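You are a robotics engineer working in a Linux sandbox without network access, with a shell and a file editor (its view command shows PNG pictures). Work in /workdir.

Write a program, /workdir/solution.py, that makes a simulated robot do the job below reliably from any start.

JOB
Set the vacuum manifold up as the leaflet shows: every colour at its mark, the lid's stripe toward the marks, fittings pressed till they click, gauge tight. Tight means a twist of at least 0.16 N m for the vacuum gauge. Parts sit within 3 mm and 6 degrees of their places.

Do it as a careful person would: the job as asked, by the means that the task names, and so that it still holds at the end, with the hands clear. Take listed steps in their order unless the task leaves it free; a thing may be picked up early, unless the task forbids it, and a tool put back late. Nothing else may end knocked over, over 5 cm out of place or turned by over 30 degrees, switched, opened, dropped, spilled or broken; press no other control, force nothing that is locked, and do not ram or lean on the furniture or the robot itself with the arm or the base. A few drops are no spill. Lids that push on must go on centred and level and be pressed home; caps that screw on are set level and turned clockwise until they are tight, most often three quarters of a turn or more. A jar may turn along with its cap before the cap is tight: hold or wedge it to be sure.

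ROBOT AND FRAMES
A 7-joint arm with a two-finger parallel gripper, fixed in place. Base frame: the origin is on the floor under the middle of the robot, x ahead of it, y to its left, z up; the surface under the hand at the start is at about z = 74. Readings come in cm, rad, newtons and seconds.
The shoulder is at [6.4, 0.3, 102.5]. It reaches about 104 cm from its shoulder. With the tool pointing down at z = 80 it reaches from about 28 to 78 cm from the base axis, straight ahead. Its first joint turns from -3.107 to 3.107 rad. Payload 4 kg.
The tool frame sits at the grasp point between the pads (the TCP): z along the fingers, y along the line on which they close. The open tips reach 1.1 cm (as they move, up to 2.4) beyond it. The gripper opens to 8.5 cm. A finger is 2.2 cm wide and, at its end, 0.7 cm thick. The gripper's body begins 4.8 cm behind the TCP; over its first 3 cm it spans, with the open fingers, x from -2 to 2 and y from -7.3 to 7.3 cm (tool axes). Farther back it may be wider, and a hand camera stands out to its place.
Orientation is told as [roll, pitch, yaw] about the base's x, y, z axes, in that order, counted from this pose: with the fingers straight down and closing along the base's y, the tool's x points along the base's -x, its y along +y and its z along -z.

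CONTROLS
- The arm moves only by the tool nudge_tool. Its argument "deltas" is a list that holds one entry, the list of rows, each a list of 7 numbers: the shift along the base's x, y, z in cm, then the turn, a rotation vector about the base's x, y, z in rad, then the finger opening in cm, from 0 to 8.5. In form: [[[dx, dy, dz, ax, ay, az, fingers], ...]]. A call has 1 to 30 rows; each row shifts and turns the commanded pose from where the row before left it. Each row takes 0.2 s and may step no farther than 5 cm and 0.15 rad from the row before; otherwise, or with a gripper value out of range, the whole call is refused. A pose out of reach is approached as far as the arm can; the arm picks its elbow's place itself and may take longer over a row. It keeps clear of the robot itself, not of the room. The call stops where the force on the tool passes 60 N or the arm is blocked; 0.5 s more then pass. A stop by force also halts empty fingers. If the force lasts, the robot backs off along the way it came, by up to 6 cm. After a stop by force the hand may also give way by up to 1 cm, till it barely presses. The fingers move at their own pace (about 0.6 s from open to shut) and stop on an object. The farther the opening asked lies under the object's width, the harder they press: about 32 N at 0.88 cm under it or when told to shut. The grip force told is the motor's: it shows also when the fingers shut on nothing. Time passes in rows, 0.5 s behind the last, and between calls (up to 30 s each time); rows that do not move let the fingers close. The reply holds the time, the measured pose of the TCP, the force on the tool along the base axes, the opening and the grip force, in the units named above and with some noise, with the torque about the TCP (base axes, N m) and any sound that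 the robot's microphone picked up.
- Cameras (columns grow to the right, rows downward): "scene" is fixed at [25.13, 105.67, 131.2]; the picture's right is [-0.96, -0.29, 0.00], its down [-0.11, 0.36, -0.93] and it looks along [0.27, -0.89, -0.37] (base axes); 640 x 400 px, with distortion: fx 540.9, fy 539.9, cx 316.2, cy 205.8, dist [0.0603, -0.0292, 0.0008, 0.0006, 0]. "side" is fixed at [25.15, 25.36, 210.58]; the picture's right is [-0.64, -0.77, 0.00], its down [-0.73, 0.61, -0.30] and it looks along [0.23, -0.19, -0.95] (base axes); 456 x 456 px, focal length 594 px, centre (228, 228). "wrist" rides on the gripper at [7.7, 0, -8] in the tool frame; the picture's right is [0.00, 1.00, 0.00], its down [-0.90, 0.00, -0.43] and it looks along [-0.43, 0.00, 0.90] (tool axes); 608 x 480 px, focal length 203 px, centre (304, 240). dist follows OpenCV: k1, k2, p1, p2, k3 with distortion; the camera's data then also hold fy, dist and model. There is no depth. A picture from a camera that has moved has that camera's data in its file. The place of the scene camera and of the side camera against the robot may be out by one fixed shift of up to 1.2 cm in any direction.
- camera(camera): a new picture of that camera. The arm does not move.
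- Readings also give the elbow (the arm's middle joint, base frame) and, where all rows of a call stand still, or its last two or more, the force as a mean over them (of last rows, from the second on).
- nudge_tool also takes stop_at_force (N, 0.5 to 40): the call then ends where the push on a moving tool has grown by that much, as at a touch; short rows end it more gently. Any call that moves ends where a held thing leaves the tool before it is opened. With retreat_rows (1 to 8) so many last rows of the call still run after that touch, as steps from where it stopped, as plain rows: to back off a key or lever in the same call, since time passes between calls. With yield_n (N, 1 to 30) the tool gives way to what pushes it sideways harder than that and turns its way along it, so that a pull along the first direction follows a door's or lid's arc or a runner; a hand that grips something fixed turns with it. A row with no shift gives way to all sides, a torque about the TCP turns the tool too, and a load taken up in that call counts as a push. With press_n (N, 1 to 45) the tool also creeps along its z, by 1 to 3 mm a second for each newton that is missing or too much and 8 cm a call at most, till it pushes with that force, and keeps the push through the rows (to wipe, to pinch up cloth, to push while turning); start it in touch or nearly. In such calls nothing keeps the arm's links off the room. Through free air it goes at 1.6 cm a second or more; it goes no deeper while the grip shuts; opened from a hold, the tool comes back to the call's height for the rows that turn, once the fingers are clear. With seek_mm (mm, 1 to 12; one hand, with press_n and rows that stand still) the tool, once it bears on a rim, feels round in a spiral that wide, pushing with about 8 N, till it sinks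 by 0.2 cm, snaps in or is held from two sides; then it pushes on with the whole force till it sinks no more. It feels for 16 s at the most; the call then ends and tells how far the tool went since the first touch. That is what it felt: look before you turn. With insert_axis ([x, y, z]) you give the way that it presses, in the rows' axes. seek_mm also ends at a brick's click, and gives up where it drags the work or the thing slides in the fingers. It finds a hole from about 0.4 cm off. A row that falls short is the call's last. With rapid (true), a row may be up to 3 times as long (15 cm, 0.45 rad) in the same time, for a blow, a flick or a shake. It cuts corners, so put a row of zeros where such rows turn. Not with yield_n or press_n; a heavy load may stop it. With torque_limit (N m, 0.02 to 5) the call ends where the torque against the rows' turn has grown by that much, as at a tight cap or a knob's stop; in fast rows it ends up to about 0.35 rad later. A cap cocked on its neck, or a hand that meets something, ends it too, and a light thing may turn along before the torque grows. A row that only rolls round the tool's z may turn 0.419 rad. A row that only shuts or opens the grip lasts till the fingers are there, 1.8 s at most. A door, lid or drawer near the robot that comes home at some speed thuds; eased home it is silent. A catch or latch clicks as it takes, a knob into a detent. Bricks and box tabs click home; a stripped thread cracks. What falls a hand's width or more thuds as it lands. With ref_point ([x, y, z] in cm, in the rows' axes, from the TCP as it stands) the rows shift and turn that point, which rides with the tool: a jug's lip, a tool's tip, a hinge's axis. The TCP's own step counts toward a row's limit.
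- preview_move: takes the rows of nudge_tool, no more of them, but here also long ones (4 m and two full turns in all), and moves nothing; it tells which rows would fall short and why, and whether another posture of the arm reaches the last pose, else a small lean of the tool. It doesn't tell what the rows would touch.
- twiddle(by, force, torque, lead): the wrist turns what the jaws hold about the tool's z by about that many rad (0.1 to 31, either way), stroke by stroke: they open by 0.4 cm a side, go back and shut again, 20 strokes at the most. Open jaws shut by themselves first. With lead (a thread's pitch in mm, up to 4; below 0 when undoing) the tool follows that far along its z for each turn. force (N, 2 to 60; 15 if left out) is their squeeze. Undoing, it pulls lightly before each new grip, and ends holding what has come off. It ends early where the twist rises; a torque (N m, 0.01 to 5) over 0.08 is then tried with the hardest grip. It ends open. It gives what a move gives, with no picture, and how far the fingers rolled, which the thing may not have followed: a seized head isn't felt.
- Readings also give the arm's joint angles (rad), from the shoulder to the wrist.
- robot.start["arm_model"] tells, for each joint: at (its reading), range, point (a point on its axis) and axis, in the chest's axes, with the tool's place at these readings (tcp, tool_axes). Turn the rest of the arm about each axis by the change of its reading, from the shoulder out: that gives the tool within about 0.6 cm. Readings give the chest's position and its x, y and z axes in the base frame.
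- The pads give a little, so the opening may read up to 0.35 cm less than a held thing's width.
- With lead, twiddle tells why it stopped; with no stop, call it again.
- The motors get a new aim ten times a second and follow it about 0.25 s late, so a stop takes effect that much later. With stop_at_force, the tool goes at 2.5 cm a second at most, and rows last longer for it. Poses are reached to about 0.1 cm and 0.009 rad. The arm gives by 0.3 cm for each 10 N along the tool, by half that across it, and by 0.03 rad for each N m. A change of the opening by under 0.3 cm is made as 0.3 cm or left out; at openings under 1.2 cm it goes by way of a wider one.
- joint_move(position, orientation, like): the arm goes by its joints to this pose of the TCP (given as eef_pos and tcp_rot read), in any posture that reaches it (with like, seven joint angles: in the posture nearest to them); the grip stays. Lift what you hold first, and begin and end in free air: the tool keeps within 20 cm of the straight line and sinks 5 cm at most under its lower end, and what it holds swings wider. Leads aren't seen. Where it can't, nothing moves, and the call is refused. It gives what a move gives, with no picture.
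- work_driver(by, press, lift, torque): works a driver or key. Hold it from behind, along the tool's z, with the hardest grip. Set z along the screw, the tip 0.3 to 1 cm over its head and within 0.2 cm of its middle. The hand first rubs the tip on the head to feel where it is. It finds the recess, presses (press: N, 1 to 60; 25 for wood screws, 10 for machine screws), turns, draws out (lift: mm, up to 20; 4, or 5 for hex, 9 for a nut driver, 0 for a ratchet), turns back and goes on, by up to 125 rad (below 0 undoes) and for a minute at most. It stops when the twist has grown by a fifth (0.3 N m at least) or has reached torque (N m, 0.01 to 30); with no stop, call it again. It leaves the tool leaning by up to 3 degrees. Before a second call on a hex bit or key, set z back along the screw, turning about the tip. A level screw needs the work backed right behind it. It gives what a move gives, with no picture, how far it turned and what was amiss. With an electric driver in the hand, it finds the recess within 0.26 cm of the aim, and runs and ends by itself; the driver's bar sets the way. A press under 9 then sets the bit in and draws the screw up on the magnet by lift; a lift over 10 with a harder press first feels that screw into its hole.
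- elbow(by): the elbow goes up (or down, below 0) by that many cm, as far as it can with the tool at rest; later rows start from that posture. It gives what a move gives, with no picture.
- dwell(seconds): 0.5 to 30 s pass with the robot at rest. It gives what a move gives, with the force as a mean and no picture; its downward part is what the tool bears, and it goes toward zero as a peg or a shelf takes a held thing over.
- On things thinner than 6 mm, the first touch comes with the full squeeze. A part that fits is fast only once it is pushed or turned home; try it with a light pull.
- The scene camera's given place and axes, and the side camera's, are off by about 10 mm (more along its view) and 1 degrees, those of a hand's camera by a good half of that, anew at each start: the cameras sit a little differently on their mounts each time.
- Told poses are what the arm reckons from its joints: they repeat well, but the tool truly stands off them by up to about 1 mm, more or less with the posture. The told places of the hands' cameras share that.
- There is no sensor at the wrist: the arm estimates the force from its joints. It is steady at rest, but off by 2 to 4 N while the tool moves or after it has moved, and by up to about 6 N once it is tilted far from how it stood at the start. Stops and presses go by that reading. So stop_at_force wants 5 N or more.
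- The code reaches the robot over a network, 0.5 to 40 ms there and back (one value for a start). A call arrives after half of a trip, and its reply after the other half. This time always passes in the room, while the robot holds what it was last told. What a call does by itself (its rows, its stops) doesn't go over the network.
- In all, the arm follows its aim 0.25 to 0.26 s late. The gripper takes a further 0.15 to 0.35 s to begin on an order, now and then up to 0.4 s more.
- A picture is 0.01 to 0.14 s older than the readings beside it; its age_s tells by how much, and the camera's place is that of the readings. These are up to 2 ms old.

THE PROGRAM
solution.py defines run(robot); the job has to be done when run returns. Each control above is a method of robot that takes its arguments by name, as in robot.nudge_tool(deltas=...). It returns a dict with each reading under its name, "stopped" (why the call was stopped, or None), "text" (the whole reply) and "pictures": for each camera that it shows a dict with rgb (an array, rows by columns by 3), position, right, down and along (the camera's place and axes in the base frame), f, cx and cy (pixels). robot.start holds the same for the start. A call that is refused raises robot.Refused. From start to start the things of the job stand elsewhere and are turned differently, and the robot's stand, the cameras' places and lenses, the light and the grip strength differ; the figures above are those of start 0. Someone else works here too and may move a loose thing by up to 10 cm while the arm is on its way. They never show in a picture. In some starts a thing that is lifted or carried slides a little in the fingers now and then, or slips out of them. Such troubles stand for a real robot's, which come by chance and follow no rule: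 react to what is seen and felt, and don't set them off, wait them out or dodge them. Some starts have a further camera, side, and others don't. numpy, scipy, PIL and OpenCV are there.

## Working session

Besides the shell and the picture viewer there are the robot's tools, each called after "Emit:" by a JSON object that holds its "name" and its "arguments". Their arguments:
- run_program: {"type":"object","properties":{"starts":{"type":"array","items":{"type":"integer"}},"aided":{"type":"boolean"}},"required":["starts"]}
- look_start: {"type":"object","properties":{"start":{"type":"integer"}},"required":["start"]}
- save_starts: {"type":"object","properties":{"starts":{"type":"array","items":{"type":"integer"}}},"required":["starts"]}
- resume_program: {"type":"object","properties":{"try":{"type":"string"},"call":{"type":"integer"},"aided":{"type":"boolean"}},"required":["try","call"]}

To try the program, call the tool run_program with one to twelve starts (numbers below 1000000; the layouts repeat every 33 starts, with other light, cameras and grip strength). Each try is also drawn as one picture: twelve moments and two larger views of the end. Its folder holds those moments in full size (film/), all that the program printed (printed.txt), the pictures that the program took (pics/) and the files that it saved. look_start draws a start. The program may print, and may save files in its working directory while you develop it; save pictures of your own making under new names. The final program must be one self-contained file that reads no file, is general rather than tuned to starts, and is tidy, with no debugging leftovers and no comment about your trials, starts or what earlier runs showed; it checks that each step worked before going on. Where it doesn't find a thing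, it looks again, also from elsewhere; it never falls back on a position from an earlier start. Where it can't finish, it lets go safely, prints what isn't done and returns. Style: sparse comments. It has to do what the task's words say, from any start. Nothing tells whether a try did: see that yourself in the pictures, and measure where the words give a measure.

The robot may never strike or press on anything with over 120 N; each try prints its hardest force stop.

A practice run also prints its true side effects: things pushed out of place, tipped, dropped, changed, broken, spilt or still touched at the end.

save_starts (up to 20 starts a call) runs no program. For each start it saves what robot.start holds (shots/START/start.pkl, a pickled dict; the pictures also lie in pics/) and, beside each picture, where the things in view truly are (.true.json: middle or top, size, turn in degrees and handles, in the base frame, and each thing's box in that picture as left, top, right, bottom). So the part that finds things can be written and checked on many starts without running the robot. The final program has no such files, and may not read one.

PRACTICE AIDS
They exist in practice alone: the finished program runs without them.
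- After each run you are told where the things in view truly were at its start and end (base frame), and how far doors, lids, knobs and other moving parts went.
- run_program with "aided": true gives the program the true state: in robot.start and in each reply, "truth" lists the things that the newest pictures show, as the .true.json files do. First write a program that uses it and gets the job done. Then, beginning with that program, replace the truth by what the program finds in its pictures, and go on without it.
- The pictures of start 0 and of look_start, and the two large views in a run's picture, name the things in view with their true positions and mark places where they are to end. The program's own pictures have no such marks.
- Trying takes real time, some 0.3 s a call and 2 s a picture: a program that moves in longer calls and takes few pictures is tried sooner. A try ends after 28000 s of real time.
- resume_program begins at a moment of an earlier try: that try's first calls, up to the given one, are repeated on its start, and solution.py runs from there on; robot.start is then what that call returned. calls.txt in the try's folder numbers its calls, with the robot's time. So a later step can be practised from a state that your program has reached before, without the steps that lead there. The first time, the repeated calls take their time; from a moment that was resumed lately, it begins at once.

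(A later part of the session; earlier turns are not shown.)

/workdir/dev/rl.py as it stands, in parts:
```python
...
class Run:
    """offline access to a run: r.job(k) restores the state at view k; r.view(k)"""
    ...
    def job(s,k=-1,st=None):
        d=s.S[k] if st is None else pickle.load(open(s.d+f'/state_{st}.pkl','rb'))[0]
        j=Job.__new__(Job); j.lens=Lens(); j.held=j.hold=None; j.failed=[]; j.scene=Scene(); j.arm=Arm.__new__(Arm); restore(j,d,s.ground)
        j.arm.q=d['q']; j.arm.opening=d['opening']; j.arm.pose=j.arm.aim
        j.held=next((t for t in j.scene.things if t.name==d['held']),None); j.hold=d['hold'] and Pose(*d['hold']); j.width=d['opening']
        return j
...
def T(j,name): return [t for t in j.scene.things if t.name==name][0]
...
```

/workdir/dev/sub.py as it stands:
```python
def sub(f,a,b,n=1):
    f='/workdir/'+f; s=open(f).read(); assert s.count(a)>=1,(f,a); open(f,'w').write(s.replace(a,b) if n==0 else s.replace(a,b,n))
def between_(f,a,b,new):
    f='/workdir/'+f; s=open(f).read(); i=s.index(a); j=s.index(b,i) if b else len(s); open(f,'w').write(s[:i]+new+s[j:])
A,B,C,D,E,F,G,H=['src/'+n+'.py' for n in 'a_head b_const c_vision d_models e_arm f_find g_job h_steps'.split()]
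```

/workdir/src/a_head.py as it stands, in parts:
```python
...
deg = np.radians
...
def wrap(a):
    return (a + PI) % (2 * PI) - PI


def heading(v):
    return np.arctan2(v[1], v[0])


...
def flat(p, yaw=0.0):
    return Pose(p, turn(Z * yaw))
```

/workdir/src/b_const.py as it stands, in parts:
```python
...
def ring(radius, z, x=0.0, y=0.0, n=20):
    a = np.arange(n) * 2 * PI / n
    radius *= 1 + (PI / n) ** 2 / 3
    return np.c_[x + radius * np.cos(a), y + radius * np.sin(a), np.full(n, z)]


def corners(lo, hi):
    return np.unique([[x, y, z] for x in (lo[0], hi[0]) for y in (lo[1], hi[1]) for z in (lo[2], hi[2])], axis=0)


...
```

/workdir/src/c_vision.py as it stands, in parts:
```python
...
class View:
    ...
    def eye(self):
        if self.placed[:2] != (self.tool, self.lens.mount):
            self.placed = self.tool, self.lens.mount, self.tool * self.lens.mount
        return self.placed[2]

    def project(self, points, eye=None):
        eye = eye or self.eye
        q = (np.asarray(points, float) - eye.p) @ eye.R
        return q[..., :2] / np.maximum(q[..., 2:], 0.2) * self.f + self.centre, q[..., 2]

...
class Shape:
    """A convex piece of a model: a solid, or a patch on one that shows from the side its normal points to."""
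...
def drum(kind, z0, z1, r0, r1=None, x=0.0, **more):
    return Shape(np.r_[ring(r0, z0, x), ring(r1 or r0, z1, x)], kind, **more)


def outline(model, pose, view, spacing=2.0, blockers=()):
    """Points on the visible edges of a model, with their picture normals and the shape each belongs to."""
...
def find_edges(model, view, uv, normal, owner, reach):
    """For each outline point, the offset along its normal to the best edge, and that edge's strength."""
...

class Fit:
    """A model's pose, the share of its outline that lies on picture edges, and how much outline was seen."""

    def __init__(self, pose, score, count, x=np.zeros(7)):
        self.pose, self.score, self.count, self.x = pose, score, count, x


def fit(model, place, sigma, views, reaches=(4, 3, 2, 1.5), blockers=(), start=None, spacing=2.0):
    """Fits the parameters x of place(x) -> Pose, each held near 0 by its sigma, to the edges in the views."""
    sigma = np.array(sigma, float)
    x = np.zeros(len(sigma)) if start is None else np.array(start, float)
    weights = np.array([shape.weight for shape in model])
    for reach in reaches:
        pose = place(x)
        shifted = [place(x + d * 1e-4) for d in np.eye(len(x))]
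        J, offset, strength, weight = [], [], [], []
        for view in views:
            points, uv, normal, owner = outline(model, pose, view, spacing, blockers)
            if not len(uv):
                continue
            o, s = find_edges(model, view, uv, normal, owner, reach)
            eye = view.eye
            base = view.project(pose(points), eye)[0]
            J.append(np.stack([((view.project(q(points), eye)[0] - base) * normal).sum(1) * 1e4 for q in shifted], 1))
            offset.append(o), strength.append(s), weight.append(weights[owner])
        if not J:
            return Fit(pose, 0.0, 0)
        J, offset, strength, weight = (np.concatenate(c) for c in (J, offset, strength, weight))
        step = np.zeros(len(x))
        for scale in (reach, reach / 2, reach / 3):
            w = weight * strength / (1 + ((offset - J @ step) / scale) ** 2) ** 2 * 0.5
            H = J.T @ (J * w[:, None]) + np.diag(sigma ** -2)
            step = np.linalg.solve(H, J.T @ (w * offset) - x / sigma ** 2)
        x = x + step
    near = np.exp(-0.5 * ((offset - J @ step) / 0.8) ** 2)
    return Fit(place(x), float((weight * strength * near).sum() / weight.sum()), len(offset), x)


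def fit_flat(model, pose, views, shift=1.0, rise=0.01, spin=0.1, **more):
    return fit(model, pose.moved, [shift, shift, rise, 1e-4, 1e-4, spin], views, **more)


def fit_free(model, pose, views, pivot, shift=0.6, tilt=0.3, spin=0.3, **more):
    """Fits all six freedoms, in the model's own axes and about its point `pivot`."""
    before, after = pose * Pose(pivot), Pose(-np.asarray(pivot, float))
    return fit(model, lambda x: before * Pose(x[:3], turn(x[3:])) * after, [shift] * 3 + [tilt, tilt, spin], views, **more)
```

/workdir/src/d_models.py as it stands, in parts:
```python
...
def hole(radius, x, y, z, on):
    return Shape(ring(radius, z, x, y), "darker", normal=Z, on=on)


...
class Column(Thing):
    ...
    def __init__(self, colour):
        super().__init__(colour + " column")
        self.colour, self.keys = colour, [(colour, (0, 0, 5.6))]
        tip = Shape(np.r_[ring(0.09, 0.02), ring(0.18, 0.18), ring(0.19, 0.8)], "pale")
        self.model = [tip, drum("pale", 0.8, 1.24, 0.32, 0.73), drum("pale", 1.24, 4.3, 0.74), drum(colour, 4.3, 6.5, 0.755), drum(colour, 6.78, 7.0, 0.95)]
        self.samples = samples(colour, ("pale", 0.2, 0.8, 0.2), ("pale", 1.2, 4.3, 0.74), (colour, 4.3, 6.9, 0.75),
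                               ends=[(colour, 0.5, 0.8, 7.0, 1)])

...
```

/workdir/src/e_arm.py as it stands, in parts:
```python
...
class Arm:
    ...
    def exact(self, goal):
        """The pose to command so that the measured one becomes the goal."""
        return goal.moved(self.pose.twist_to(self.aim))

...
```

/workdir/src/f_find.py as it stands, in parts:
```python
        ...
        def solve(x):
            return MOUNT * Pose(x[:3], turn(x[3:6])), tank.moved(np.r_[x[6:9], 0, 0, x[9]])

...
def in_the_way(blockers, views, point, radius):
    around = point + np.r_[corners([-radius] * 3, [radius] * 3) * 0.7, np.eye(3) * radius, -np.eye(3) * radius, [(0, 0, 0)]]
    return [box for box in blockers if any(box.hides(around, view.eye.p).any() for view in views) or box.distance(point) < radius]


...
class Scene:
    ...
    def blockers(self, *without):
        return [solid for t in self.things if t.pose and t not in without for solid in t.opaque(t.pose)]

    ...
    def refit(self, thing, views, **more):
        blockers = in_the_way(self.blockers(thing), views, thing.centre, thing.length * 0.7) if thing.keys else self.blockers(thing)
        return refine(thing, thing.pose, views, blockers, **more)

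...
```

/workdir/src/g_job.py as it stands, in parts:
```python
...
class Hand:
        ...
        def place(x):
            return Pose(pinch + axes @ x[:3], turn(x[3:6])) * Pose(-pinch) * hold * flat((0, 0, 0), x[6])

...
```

View /workdir/v/a.png

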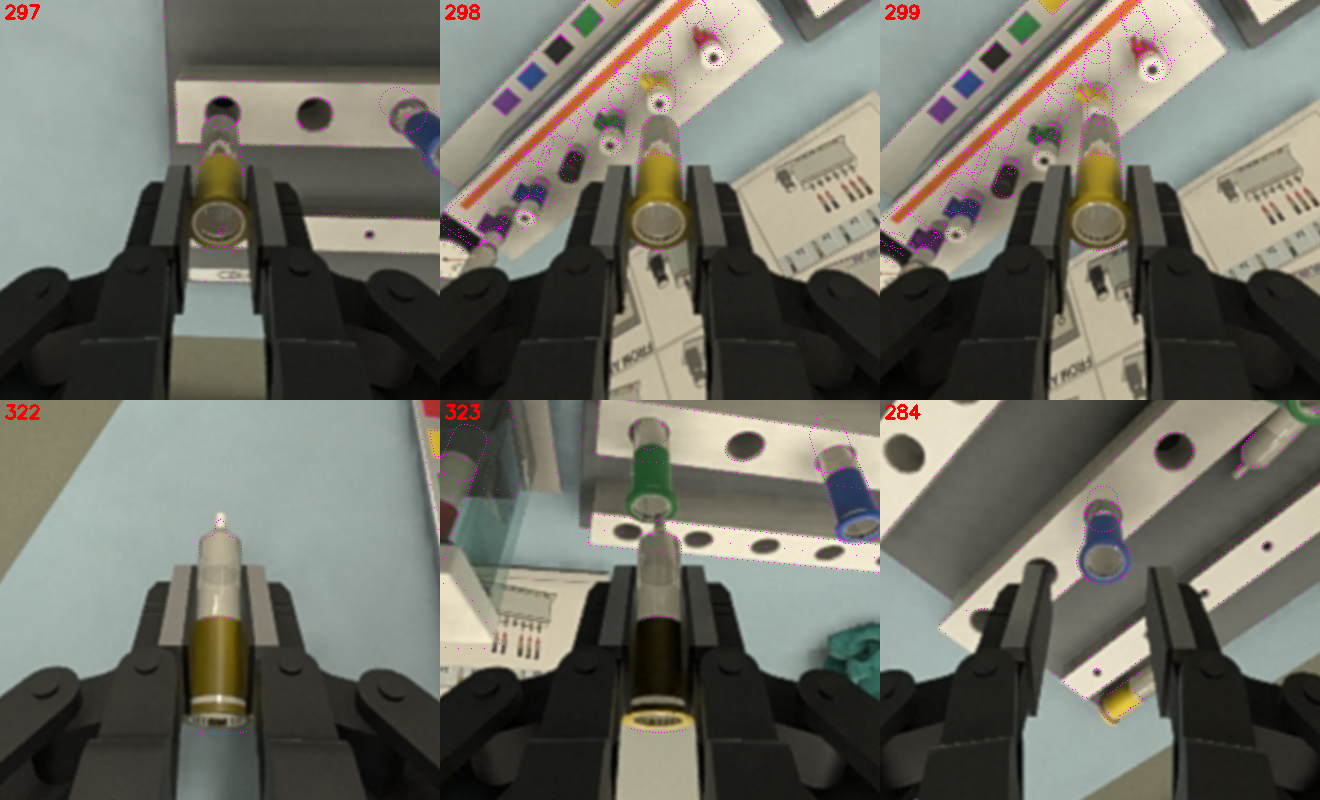

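```bash
cd /workdir/dev; python3 - <<'E'
from sub import *
between_(C,'class Fit:','def fit_flat','''class Fit:
    """A model's pose, the share of its outline that lies on picture edges, and how much outline was seen."""

    def __init__(self, pose, score, count, x=np.zeros(7)):
        self.pose, self.score, self.edges, self.count, self.x = pose, score, score, count, x


def fit(model, place, sigma, views, reaches=(4, 3, 2, 1.5), blockers=(), spacing=2.0, play=1e-3):
    """Fits the parameters x of place(x) -> Pose, each held near 0 by its sigma, to the edges in the views.
    Each picture may be shifted by about `play` pixels, as the cameras' places are not exact."""
    n, sigma = len(sigma), np.r_[sigma, np.full(2 * len(views), play)]
    x = np.zeros(len(sigma))
    weights = np.array([shape.weight for shape in model])
    for reach in reaches:
        pose = place(x[:n])
        shifted = [place(x[:n] + d * 1e-4) for d in np.eye(n)]
        J, offset, strength, weight = [], [], [], []
        for k, view in enumerate(views):
            points, uv, normal, owner = outline(model, pose, view, spacing, blockers)
            if not len(uv):
                continue
            own = slice(n + 2 * k, n + 2 * k + 2)
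            o, s = find_edges(model, view, uv + x[own], normal, owner, reach)
            base = view.project(pose(points))[0]
            rows = np.zeros((len(uv), len(x)))
            rows[:, :n], rows[:, own] = np.stack([((view.project(q(points))[0] - base) * normal).sum(1) * 1e4 for q in shifted], 1), normal
            J.append(rows), offset.append(o), strength.append(s), weight.append(weights[owner])
        if not J:
            return Fit(pose, 0.0, 0)
        J, offset, strength, weight = (np.concatenate(c) for c in (J, offset, strength, weight))
        step = np.zeros(len(x))
        for scale in (reach, reach / 2, reach / 3):
            w = weight * strength / (1 + ((offset - J @ step) / scale) ** 2) ** 2 * 0.5
            H = J.T @ (J * w[:, None]) + np.diag(sigma ** -2)
            step = np.linalg.solve(H, J.T @ (w * offset) - x / sigma ** 2)
        x = x + step
    near = np.exp(-0.5 * ((offset - J @ step) / 0.8) ** 2)
    return Fit(place(x[:n]), float((weight * strength * near).sum() / weight.sum()), len(offset), x)


''')
sub(D,'''drum(colour, 4.3, 6.5, 0.755), drum(colour, 6.78, 7.0, 0.95)]''','''drum(colour, 4.3, 6.5, 0.755), drum(colour, 6.78, 7.0, 0.95),
                      Shape(ring(0.7, 7.0), "lighter", normal=Z, on=4)]''')
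sub(D,'("pale", 1.2, 4.3, 0.74), (colour, 4.3, 6.9, 0.75)','("pale", 1.2, 3.2, 0.74), ("any", 3.2, 4.3, 0.74), (colour, 4.4, 6.9, 0.75)')
E
cat > t2.py <<'E'
from rl import *
lib.log=log
r=Run('029_start7')
cases=[('red',6,-180.8),('red',10,-178),('red',14,-178),('red',18,-178),('yellow',25,128.9),('yellow',29,-168),('green',40,87.7),('green',44,-168),('green',48,-168),('blue',132,102.3),('blue',136,-166),('blue',141,-166)]
for c,k,tr in cases:
    j=r.job(k+2); sc=j.scene; t=T(j,c+' stopcock'); V=[r.view(k),r.view(k+1)]
    bl=in_the_way(sc.blockers(t),V,t.centre,2.2)
    f=sc.refit(t,V,reaches=(12,8,5,3,2,1.5)); out=[]
    E=lambda f:'%5.1f %.2f'%(np.degrees(wrap(f.pose.yaw-deg(tr))),f.edges)
    g=fit_free(t.model,f.pose,V,t.pivot,shift=0.01,tilt=0.01,spin=0.3,reaches=(4,3,2,1.5,1.5),blockers=bl,play=2,spacing=1)
    g2=fit_free(t.model,f.pose,V,t.pivot,shift=0.1,tilt=0.05,spin=0.3,reaches=(4,3,2,1.5,1.5),blockers=bl,play=2,spacing=1)
    one=[fit_free(t.model,f.pose,[v],t.pivot,shift=0.1,tilt=0.01,spin=0.3,reaches=(4,3,2,1.5,1.5),blockers=bl,spacing=1) for v in V]
    print(c,k,E(f),'|',E(g),g.x[6:].round(1),'|',E(g2),'|',[E(o) for o in one],[int(np.degrees(wrap(heading(v.eye.p-t.centre)-deg(tr)))) for v in V])
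E
python3 t2.py
```

```text
red 6   3.7 0.53 |   3.7 0.55 [ 0.1  0.3 -0.  -0. ] |   3.8 0.56 | ['  8.0 0.49', '  3.6 0.62'] [-2, 59]
red 10  -2.7 0.49 |  -2.6 0.51 [ 0.   0.6 -0.  -0.2] |  -2.8 0.52 | [' -2.5 0.47', ' -2.5 0.54'] [-2, 58]
red 14  -1.3 0.46 |  -2.2 0.57 [-0.2  0.5 -1.5 -1.4] |  -2.3 0.58 | [' -2.0 0.60', ' -2.3 0.54'] [-1, 57]
red 18   1.3 0.57 |   1.3 0.60 [-0.1  0.5  0.1 -0. ] |   1.5 0.61 | [' -2.0 0.49', '  1.6 0.70'] [27, -31]
yellow 25  -5.0 0.49 |  -8.1 0.50 [-0.1 -0.1  0.3 -0.3] |  -8.2 0.53 | [' -3.5 0.45', ' -8.0 0.60'] [-8, 51]
yellow 29  -4.4 0.40 |  -4.1 0.51 [-0.4  2.1  0.2 -0. ] |  -4.4 0.52 | ['  1.1 0.46', ' -4.3 0.57'] [-11, 49]
green 40  -7.6 0.45 |  -7.7 0.47 [-0.7 -0.5 -0.1  0.1] |  -8.1 0.50 | [' -8.3 0.43', ' -8.2 0.55'] [-3, 30]
green 44   0.8 0.43 |   2.0 0.51 [ 1.3  0.3  0.1 -0.4] |   1.8 0.52 | ['  2.4 0.46', '  1.4 0.58'] [-14, -72]
green 48  -3.7 0.36 |  -3.8 0.41 [ 0.1  0.9 -0.2 -0.3] |  -2.9 0.45 | ['  1.0 0.45', ' -3.6 0.46'] [-10, 51]
blue 132  -9.5 0.42 |  -9.4 0.44 [ 0.5 -0.9 -0.3  0.3] |  -9.8 0.50 | [' -7.7 0.49', '-11.3 0.51'] [-14, 46]
blue 136   1.7 0.39 |   1.5 0.47 [-0.5  0.8 -0.6 -0.6] |  -0.6 0.49 | ['  1.5 0.47', ' -5.2 0.52'] [-13, 75]
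blue 141  -5.4 0.37 |  -3.6 0.45 [ 0.1  0.6 -0.9 -1.1] |  -3.9 0.46 | ['  0.7 0.45', ' -4.2 0.48'] [-17, 48]
```

```bash
cd /workdir/dev; cat > t2.py <<'E'
from rl import *
lib.log=log
r=Run('029_start7')
cases=[('red',10,-178),('red',14,-178),('red',18,-178),('yellow',29,-168),('green',44,-168),('green',48,-168),('blue',136,-166),('blue',141,-166)]
data=[]
for c,k,tr in cases:
    j=r.job(k+2); sc=j.scene; t=T(j,c+' stopcock'); V=[r.view(k),r.view(k+1)]
    bl=in_the_way(sc.blockers(t),V,t.centre,2.2)
    f=sc.refit(t,V,reaches=(12,8,5,3,2,1.5))
    for v in V: data.append((c,v,f.pose,deg(tr),bl,np.degrees(wrap(heading(v.eye.p-t.centre)-deg(tr)))))
data.sort(key=lambda d:d[5]); print([int(d[5]) for d in data])
def model(c,R=1.17,w=0.1,z0=0.92,z1=2.25,hub=0.85,hr=0.3,rb=0.61,rt=0.575,zb=0.8,zt=2.25,top=3.2):
    m=[drum("pale", 0, 0.8, 0.2), drum(c, zb, zt, rb), drum("pale", zt, top, rt), Shape(corners((0.5, -w, z0), (R, w, z1)), c), hole(0.23, 0, 0, top, on=2)]
    if hub: m.append(Shape(np.r_[ring(hr,0.5,n=12),ring(hr,hub,n=12)][:,[2,1,0]]+(0,0,(z0+z1)/2),c))
    return m
def ev(**kw):
    F=[fit_free(model(c,**kw),flat(p.p,tr),[v],(0,0,1.55),shift=0.15,tilt=0.02,spin=0.3,reaches=(5,3,2,1.5,1.5),blockers=bl,spacing=1) for c,v,p,tr,bl,a in data]
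    e=np.degrees([wrap(f.pose.yaw-d[3]) for f,d in zip(F,data)])
    print(kw,e.round(0).astype(int),'rms %.1f score %.3f'%(np.sqrt((e**2).mean()),np.mean([f.score for f in F])))
if __name__=='__main__':
    ev(hub=0); ev()
    for k,vs in dict(R=(1.13,1.21,1.25),w=(0.08,0.12),z0=(0.85,1.0),z1=(2.15,2.2,2.3),hub=(0.8,0.92),hr=(0.26,0.34),rb=(0.58,0.63),rt=(0.56,0.6),zb=(0.75,0.85),zt=(2.2,2.3),top=(3.15,3.25)).items():
        for x in vs: ev(**{k:x})
E
python3 t2.py
```

```text
[-72, -31, -17, -14, -13, -11, -10, -2, -1, 27, 48, 49, 51, 57, 58, 75]
{'hub': 0} [ 1  2  1  2  1  1  1  2  2 -2 -4 -4 -4 -2 -3 -5] rms 2.7 score 0.525
{} [ 1  2  1  2  1  1  2  2  2 -3 -4 -4 -4 -2 -3 -5] rms 2.7 score 0.529
{'R': 1.13} [ 1  3  1  2  2  2  3  2  2 -4 -4 -6 -3 -3 -3 -4] rms 3.0 score 0.514
{'R': 1.21} [ 1  1  0  2  1  0  1  2  2 -1 -4 -4 -3 -2 -3 -4] rms 2.3 score 0.527
{'R': 1.25} [ 2 -1  0  2  1  0  2  1  2  2 -4  1 -3  4  2 -3] rms 2.2 score 0.512
{'w': 0.08} [ 3  3  1  2  1  2  3  3  3 -3 -6 -5 -5 -4 -4 -5] rms 3.5 score 0.527
{'w': 0.12} [ 0  0  1  2  1  0  2  0  1 -1 -3 -3 -2 -1 -1 -1] rms 1.5 score 0.544
{'z0': 0.85} [ 1  2  1  3  2  1  2  2  2 -3 -4 -4 -4 -2 -2 -3] rms 2.5 score 0.538
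{'z0': 1.0} [ 1  2  1  2  1  1  2  2  2 -2 -4 -4 -4 -3 -3 -3] rms 2.5 score 0.529
{'z1': 2.15} [-2  2  1  2  2  1  2  2  2 -3 -6 -7 -6 -6 -6 -7] rms 4.2 score 0.521
{'z1': 2.2} [ 4  2  1  2  2  1  2  2  2 -3 -5 -6 -5 -4 -4 -6] rms 3.6 score 0.526
{'z1': 2.3} [-1  1  1  2  1  1  2  2  2 -2 -3 -2 -2 -1 -1 -1] rms 1.8 score 0.533
{'hub': 0.8} [ 1  2  1  2  1  1  2  2  2 -2 -4 -4 -4 -2 -3 -5] rms 2.7 score 0.529
{'hub': 0.92} [ 1  2  1  2  1  0  2  2  2 -2 -4 -4 -4 -2 -3 -5] rms 2.6 score 0.530
{'hr': 0.26} [ 1  2  2  3  2  1  2  2  2 -2 -4 -4 -4 -2 -3 -5] rms 2.8 score 0.525
{'hr': 0.34} [ 1  2 -1  1  0 -2  0  1  2 -2 -2 -4 -4 -2 -3 -5] rms 2.4 score 0.533
{'rb': 0.58} [ 2  2  1  3  2  1  2  2  2 -2 -4 -6 -4 -3 -3 -6] rms 3.1 score 0.545
{'rb': 0.63} [ 1  1  1  2  1  0  2  2 -2 -2 -4 -4 -3 -2 -2 -3] rms 2.4 score 0.517
{'rt': 0.56} [ 0  1  1  2  1  0  2  1  2 -2 -4 -4 -3 -3 -3 -3] rms 2.5 score 0.521
{'rt': 0.6} [ 2  2  2  2  2  2  3  2  2 -2 -4 -5 -3 -2 -2 -2] rms 2.6 score 0.506
{'zb': 0.75} [ 1  2  1  2  1  1  2  2  2 -3 -4 -5 -4 -2 -3 -4] rms 2.7 score 0.528
{'zb': 0.85} [ 2  2  1  2  1  1  2  2  2 -3 -4 -4 -4 -2 -3 -4] rms 2.6 score 0.528
{'zt': 2.2} [ 1  2  1  2  1  1  2  2  2 -2 -4 -4 -4 -2 -2 -2] rms 2.4 score 0.519
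{'zt': 2.3} [ 1  2  1  2  2  1  2  2  2 -3 -4 -4 -4 -3 -3 -4] rms 2.7 score 0.523
{'top': 3.15} [-1  1  1  2  1  1  2  2  2 -2 -3 -3 -3 -2 -2 -2] rms 1.9 score 0.530
{'top': 3.25} [ 4  3  1  2  2  1  2  2  2 -3 -5 -6 -5 -3 -4 -4] rms 3.4 score 0.519
```

```bash
cd /workdir; ls; ls src dev; wc -l src/*; cat dev/mk.sh; cat dev/z_run.py; cat dev/z_dbg.py
```

```text
__pycache__
dev
lg.sh
mont.py
pics
pr.sh
runs
shots
sm.sh
solution.py
src
start0
tr.py
v
vp.py
dev:
base.py
cal0.py
cal1.py
cl.py
ex1.py
ex2.py
ex3.py
g1.py
g2.py
g3.py
kin.py
lib.py
mk.sh
mount1.pkl
pl.py
r_probe.py
r_rim.py
rl.py
sub.py
sv.py
t.py
t1.py
t2.py
tf.py
why.py
x1.py
x2.py
x3.py
x4.py
xb.py
z_dbg.py
z_run.py

src:
a_head.py
b_const.py
c_vision.py
d_models.py
e_arm.py
f_find.py
g_job.py
h_steps.py
    88 src/a_head.py
   110 src/b_const.py
   270 src/c_vision.py
   346 src/d_models.py
   179 src/e_arm.py
   382 src/f_find.py
   404 src/g_job.py
   418 src/h_steps.py
  2197 total
#!/bin/bash
# mk.sh UPTO [resume state]
cd /workdir/dev; R=None; [ -n "$2" ] && R="'$(ls /workdir/runs/$2*/state_$3.pkl)'"
(cat ../src/[a-y]_*.py; echo "UPTO=$1; RESUME=$R"; cat z_dbg.py ${RUN:-z_run.py}) > /workdir/solution.py; python3 -m py_compile /workdir/solution.py
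def run(robot):
    job = begin(robot, RESUME)
    try:
        if not RESUME:
            job.survey(); mark(job, "survey")
            log("missing", [t.name for t in job.scene.things if not t.pose])
        for k, things in enumerate(job.scene.steps):
            if str(k + 1) in str(UPTO) and not job.work(things):
                for t in things:
                    if not t.done: mark(job, t.name + " False"); print("failed", t.name)
    except Exception:
        log(traceback.format_exc()); print(traceback.format_exc()[-150:])
import pickle, time, os, traceback
np.set_printoptions(precision=2, suppress=True, linewidth=250)
_T0 = time.time(); _S = dict(calls=0, clock=0, views=[])
def log(*a):
    with open("log.txt", "a") as f: print("%4d %5.0f" % (_S["calls"], _S["clock"]), *[np.array(x).round(2) if isinstance(x, tuple) else x for x in a], file=f)
class Spy:
    def __init__(s, robot): s.r = robot; s.start = robot.start; s.Refused = robot.Refused
    def __getattr__(s, name):
        def call(**kw):
            _S["calls"] += 1; r = getattr(s.r, name)(**kw); _S["clock"] = r.get("clock", _S["clock"])
            with open("replies.txt", "a") as f: print(_S["calls"], name, {k: v for k, v in kw.items() if k != "deltas"}, len(kw.get("deltas", [[]])[0]), r["text"].replace("\n", " | "), file=f)
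            return r
        return call
def state(job):
    P = lambda p: None if p is None else (p.p, p.R)
    g = job.scene.ground
    return dict(calls=_S["calls"], mount=P(job.lens.mount), table=job.lens.table, things={t.name: (P(t.pose), t.merit, t.done) for t in job.scene.things},
                held=job.held and job.held.name, hold=P(job.hold), opening=job.arm.opening, q=job.arm.q, aim=P(job.arm.aim), rounds=job.rounds,
                offset=np.median(job.lens.offsets, 0), fast=[t.name for t in job.scene.things if t.fast])
def restore(job, d, ground=None):
    P = lambda p: None if p is None else Pose(*p)
    job.lens.mount, job.lens.table, job.rounds = P(d["mount"]), d["table"], d["rounds"]
    for t in job.scene.things:
        p, t.merit, t.done = d["things"][t.name]; t.pose = P(p); t.fast = t.name in d.get('fast', ())
    if ground: job.scene.ground = Ground.__new__(Ground); job.scene.ground.__dict__ = ground
    job.arm.aim = P(d["aim"]); job.arm.grip = min(d["opening"], 8.5)
_look = Hand.look
def look(self):
    v = _look(self); _S["views"].append(state(self)); pickle.dump(_S["views"], open("views.pkl", "wb")); log("  look", len(_S["views"]) - 1); return v
Hand.look = look
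def mark(job, name):
    if not job.lens.offsets: return
    pickle.dump((state(job), job.scene.ground.__dict__), open("state_%d.pkl" % _S["calls"], "wb")); log("MARK", name, "real %.0f" % (time.time() - _T0))
def begin(robot, resume=None):
    job = Job(Spy(robot))
    if resume:
        d, g = pickle.load(open(resume, "rb")); restore(job, d, g); _S["calls"] = d["calls"]
    return job

KNOWN={'clock','eef_pos','tcp_rot','force','torque','opening','gripper_force','joint angles','elbow',"joints allow a turn about the tool's z of",'chest position','chest axes','text','pictures','mean force'}
```

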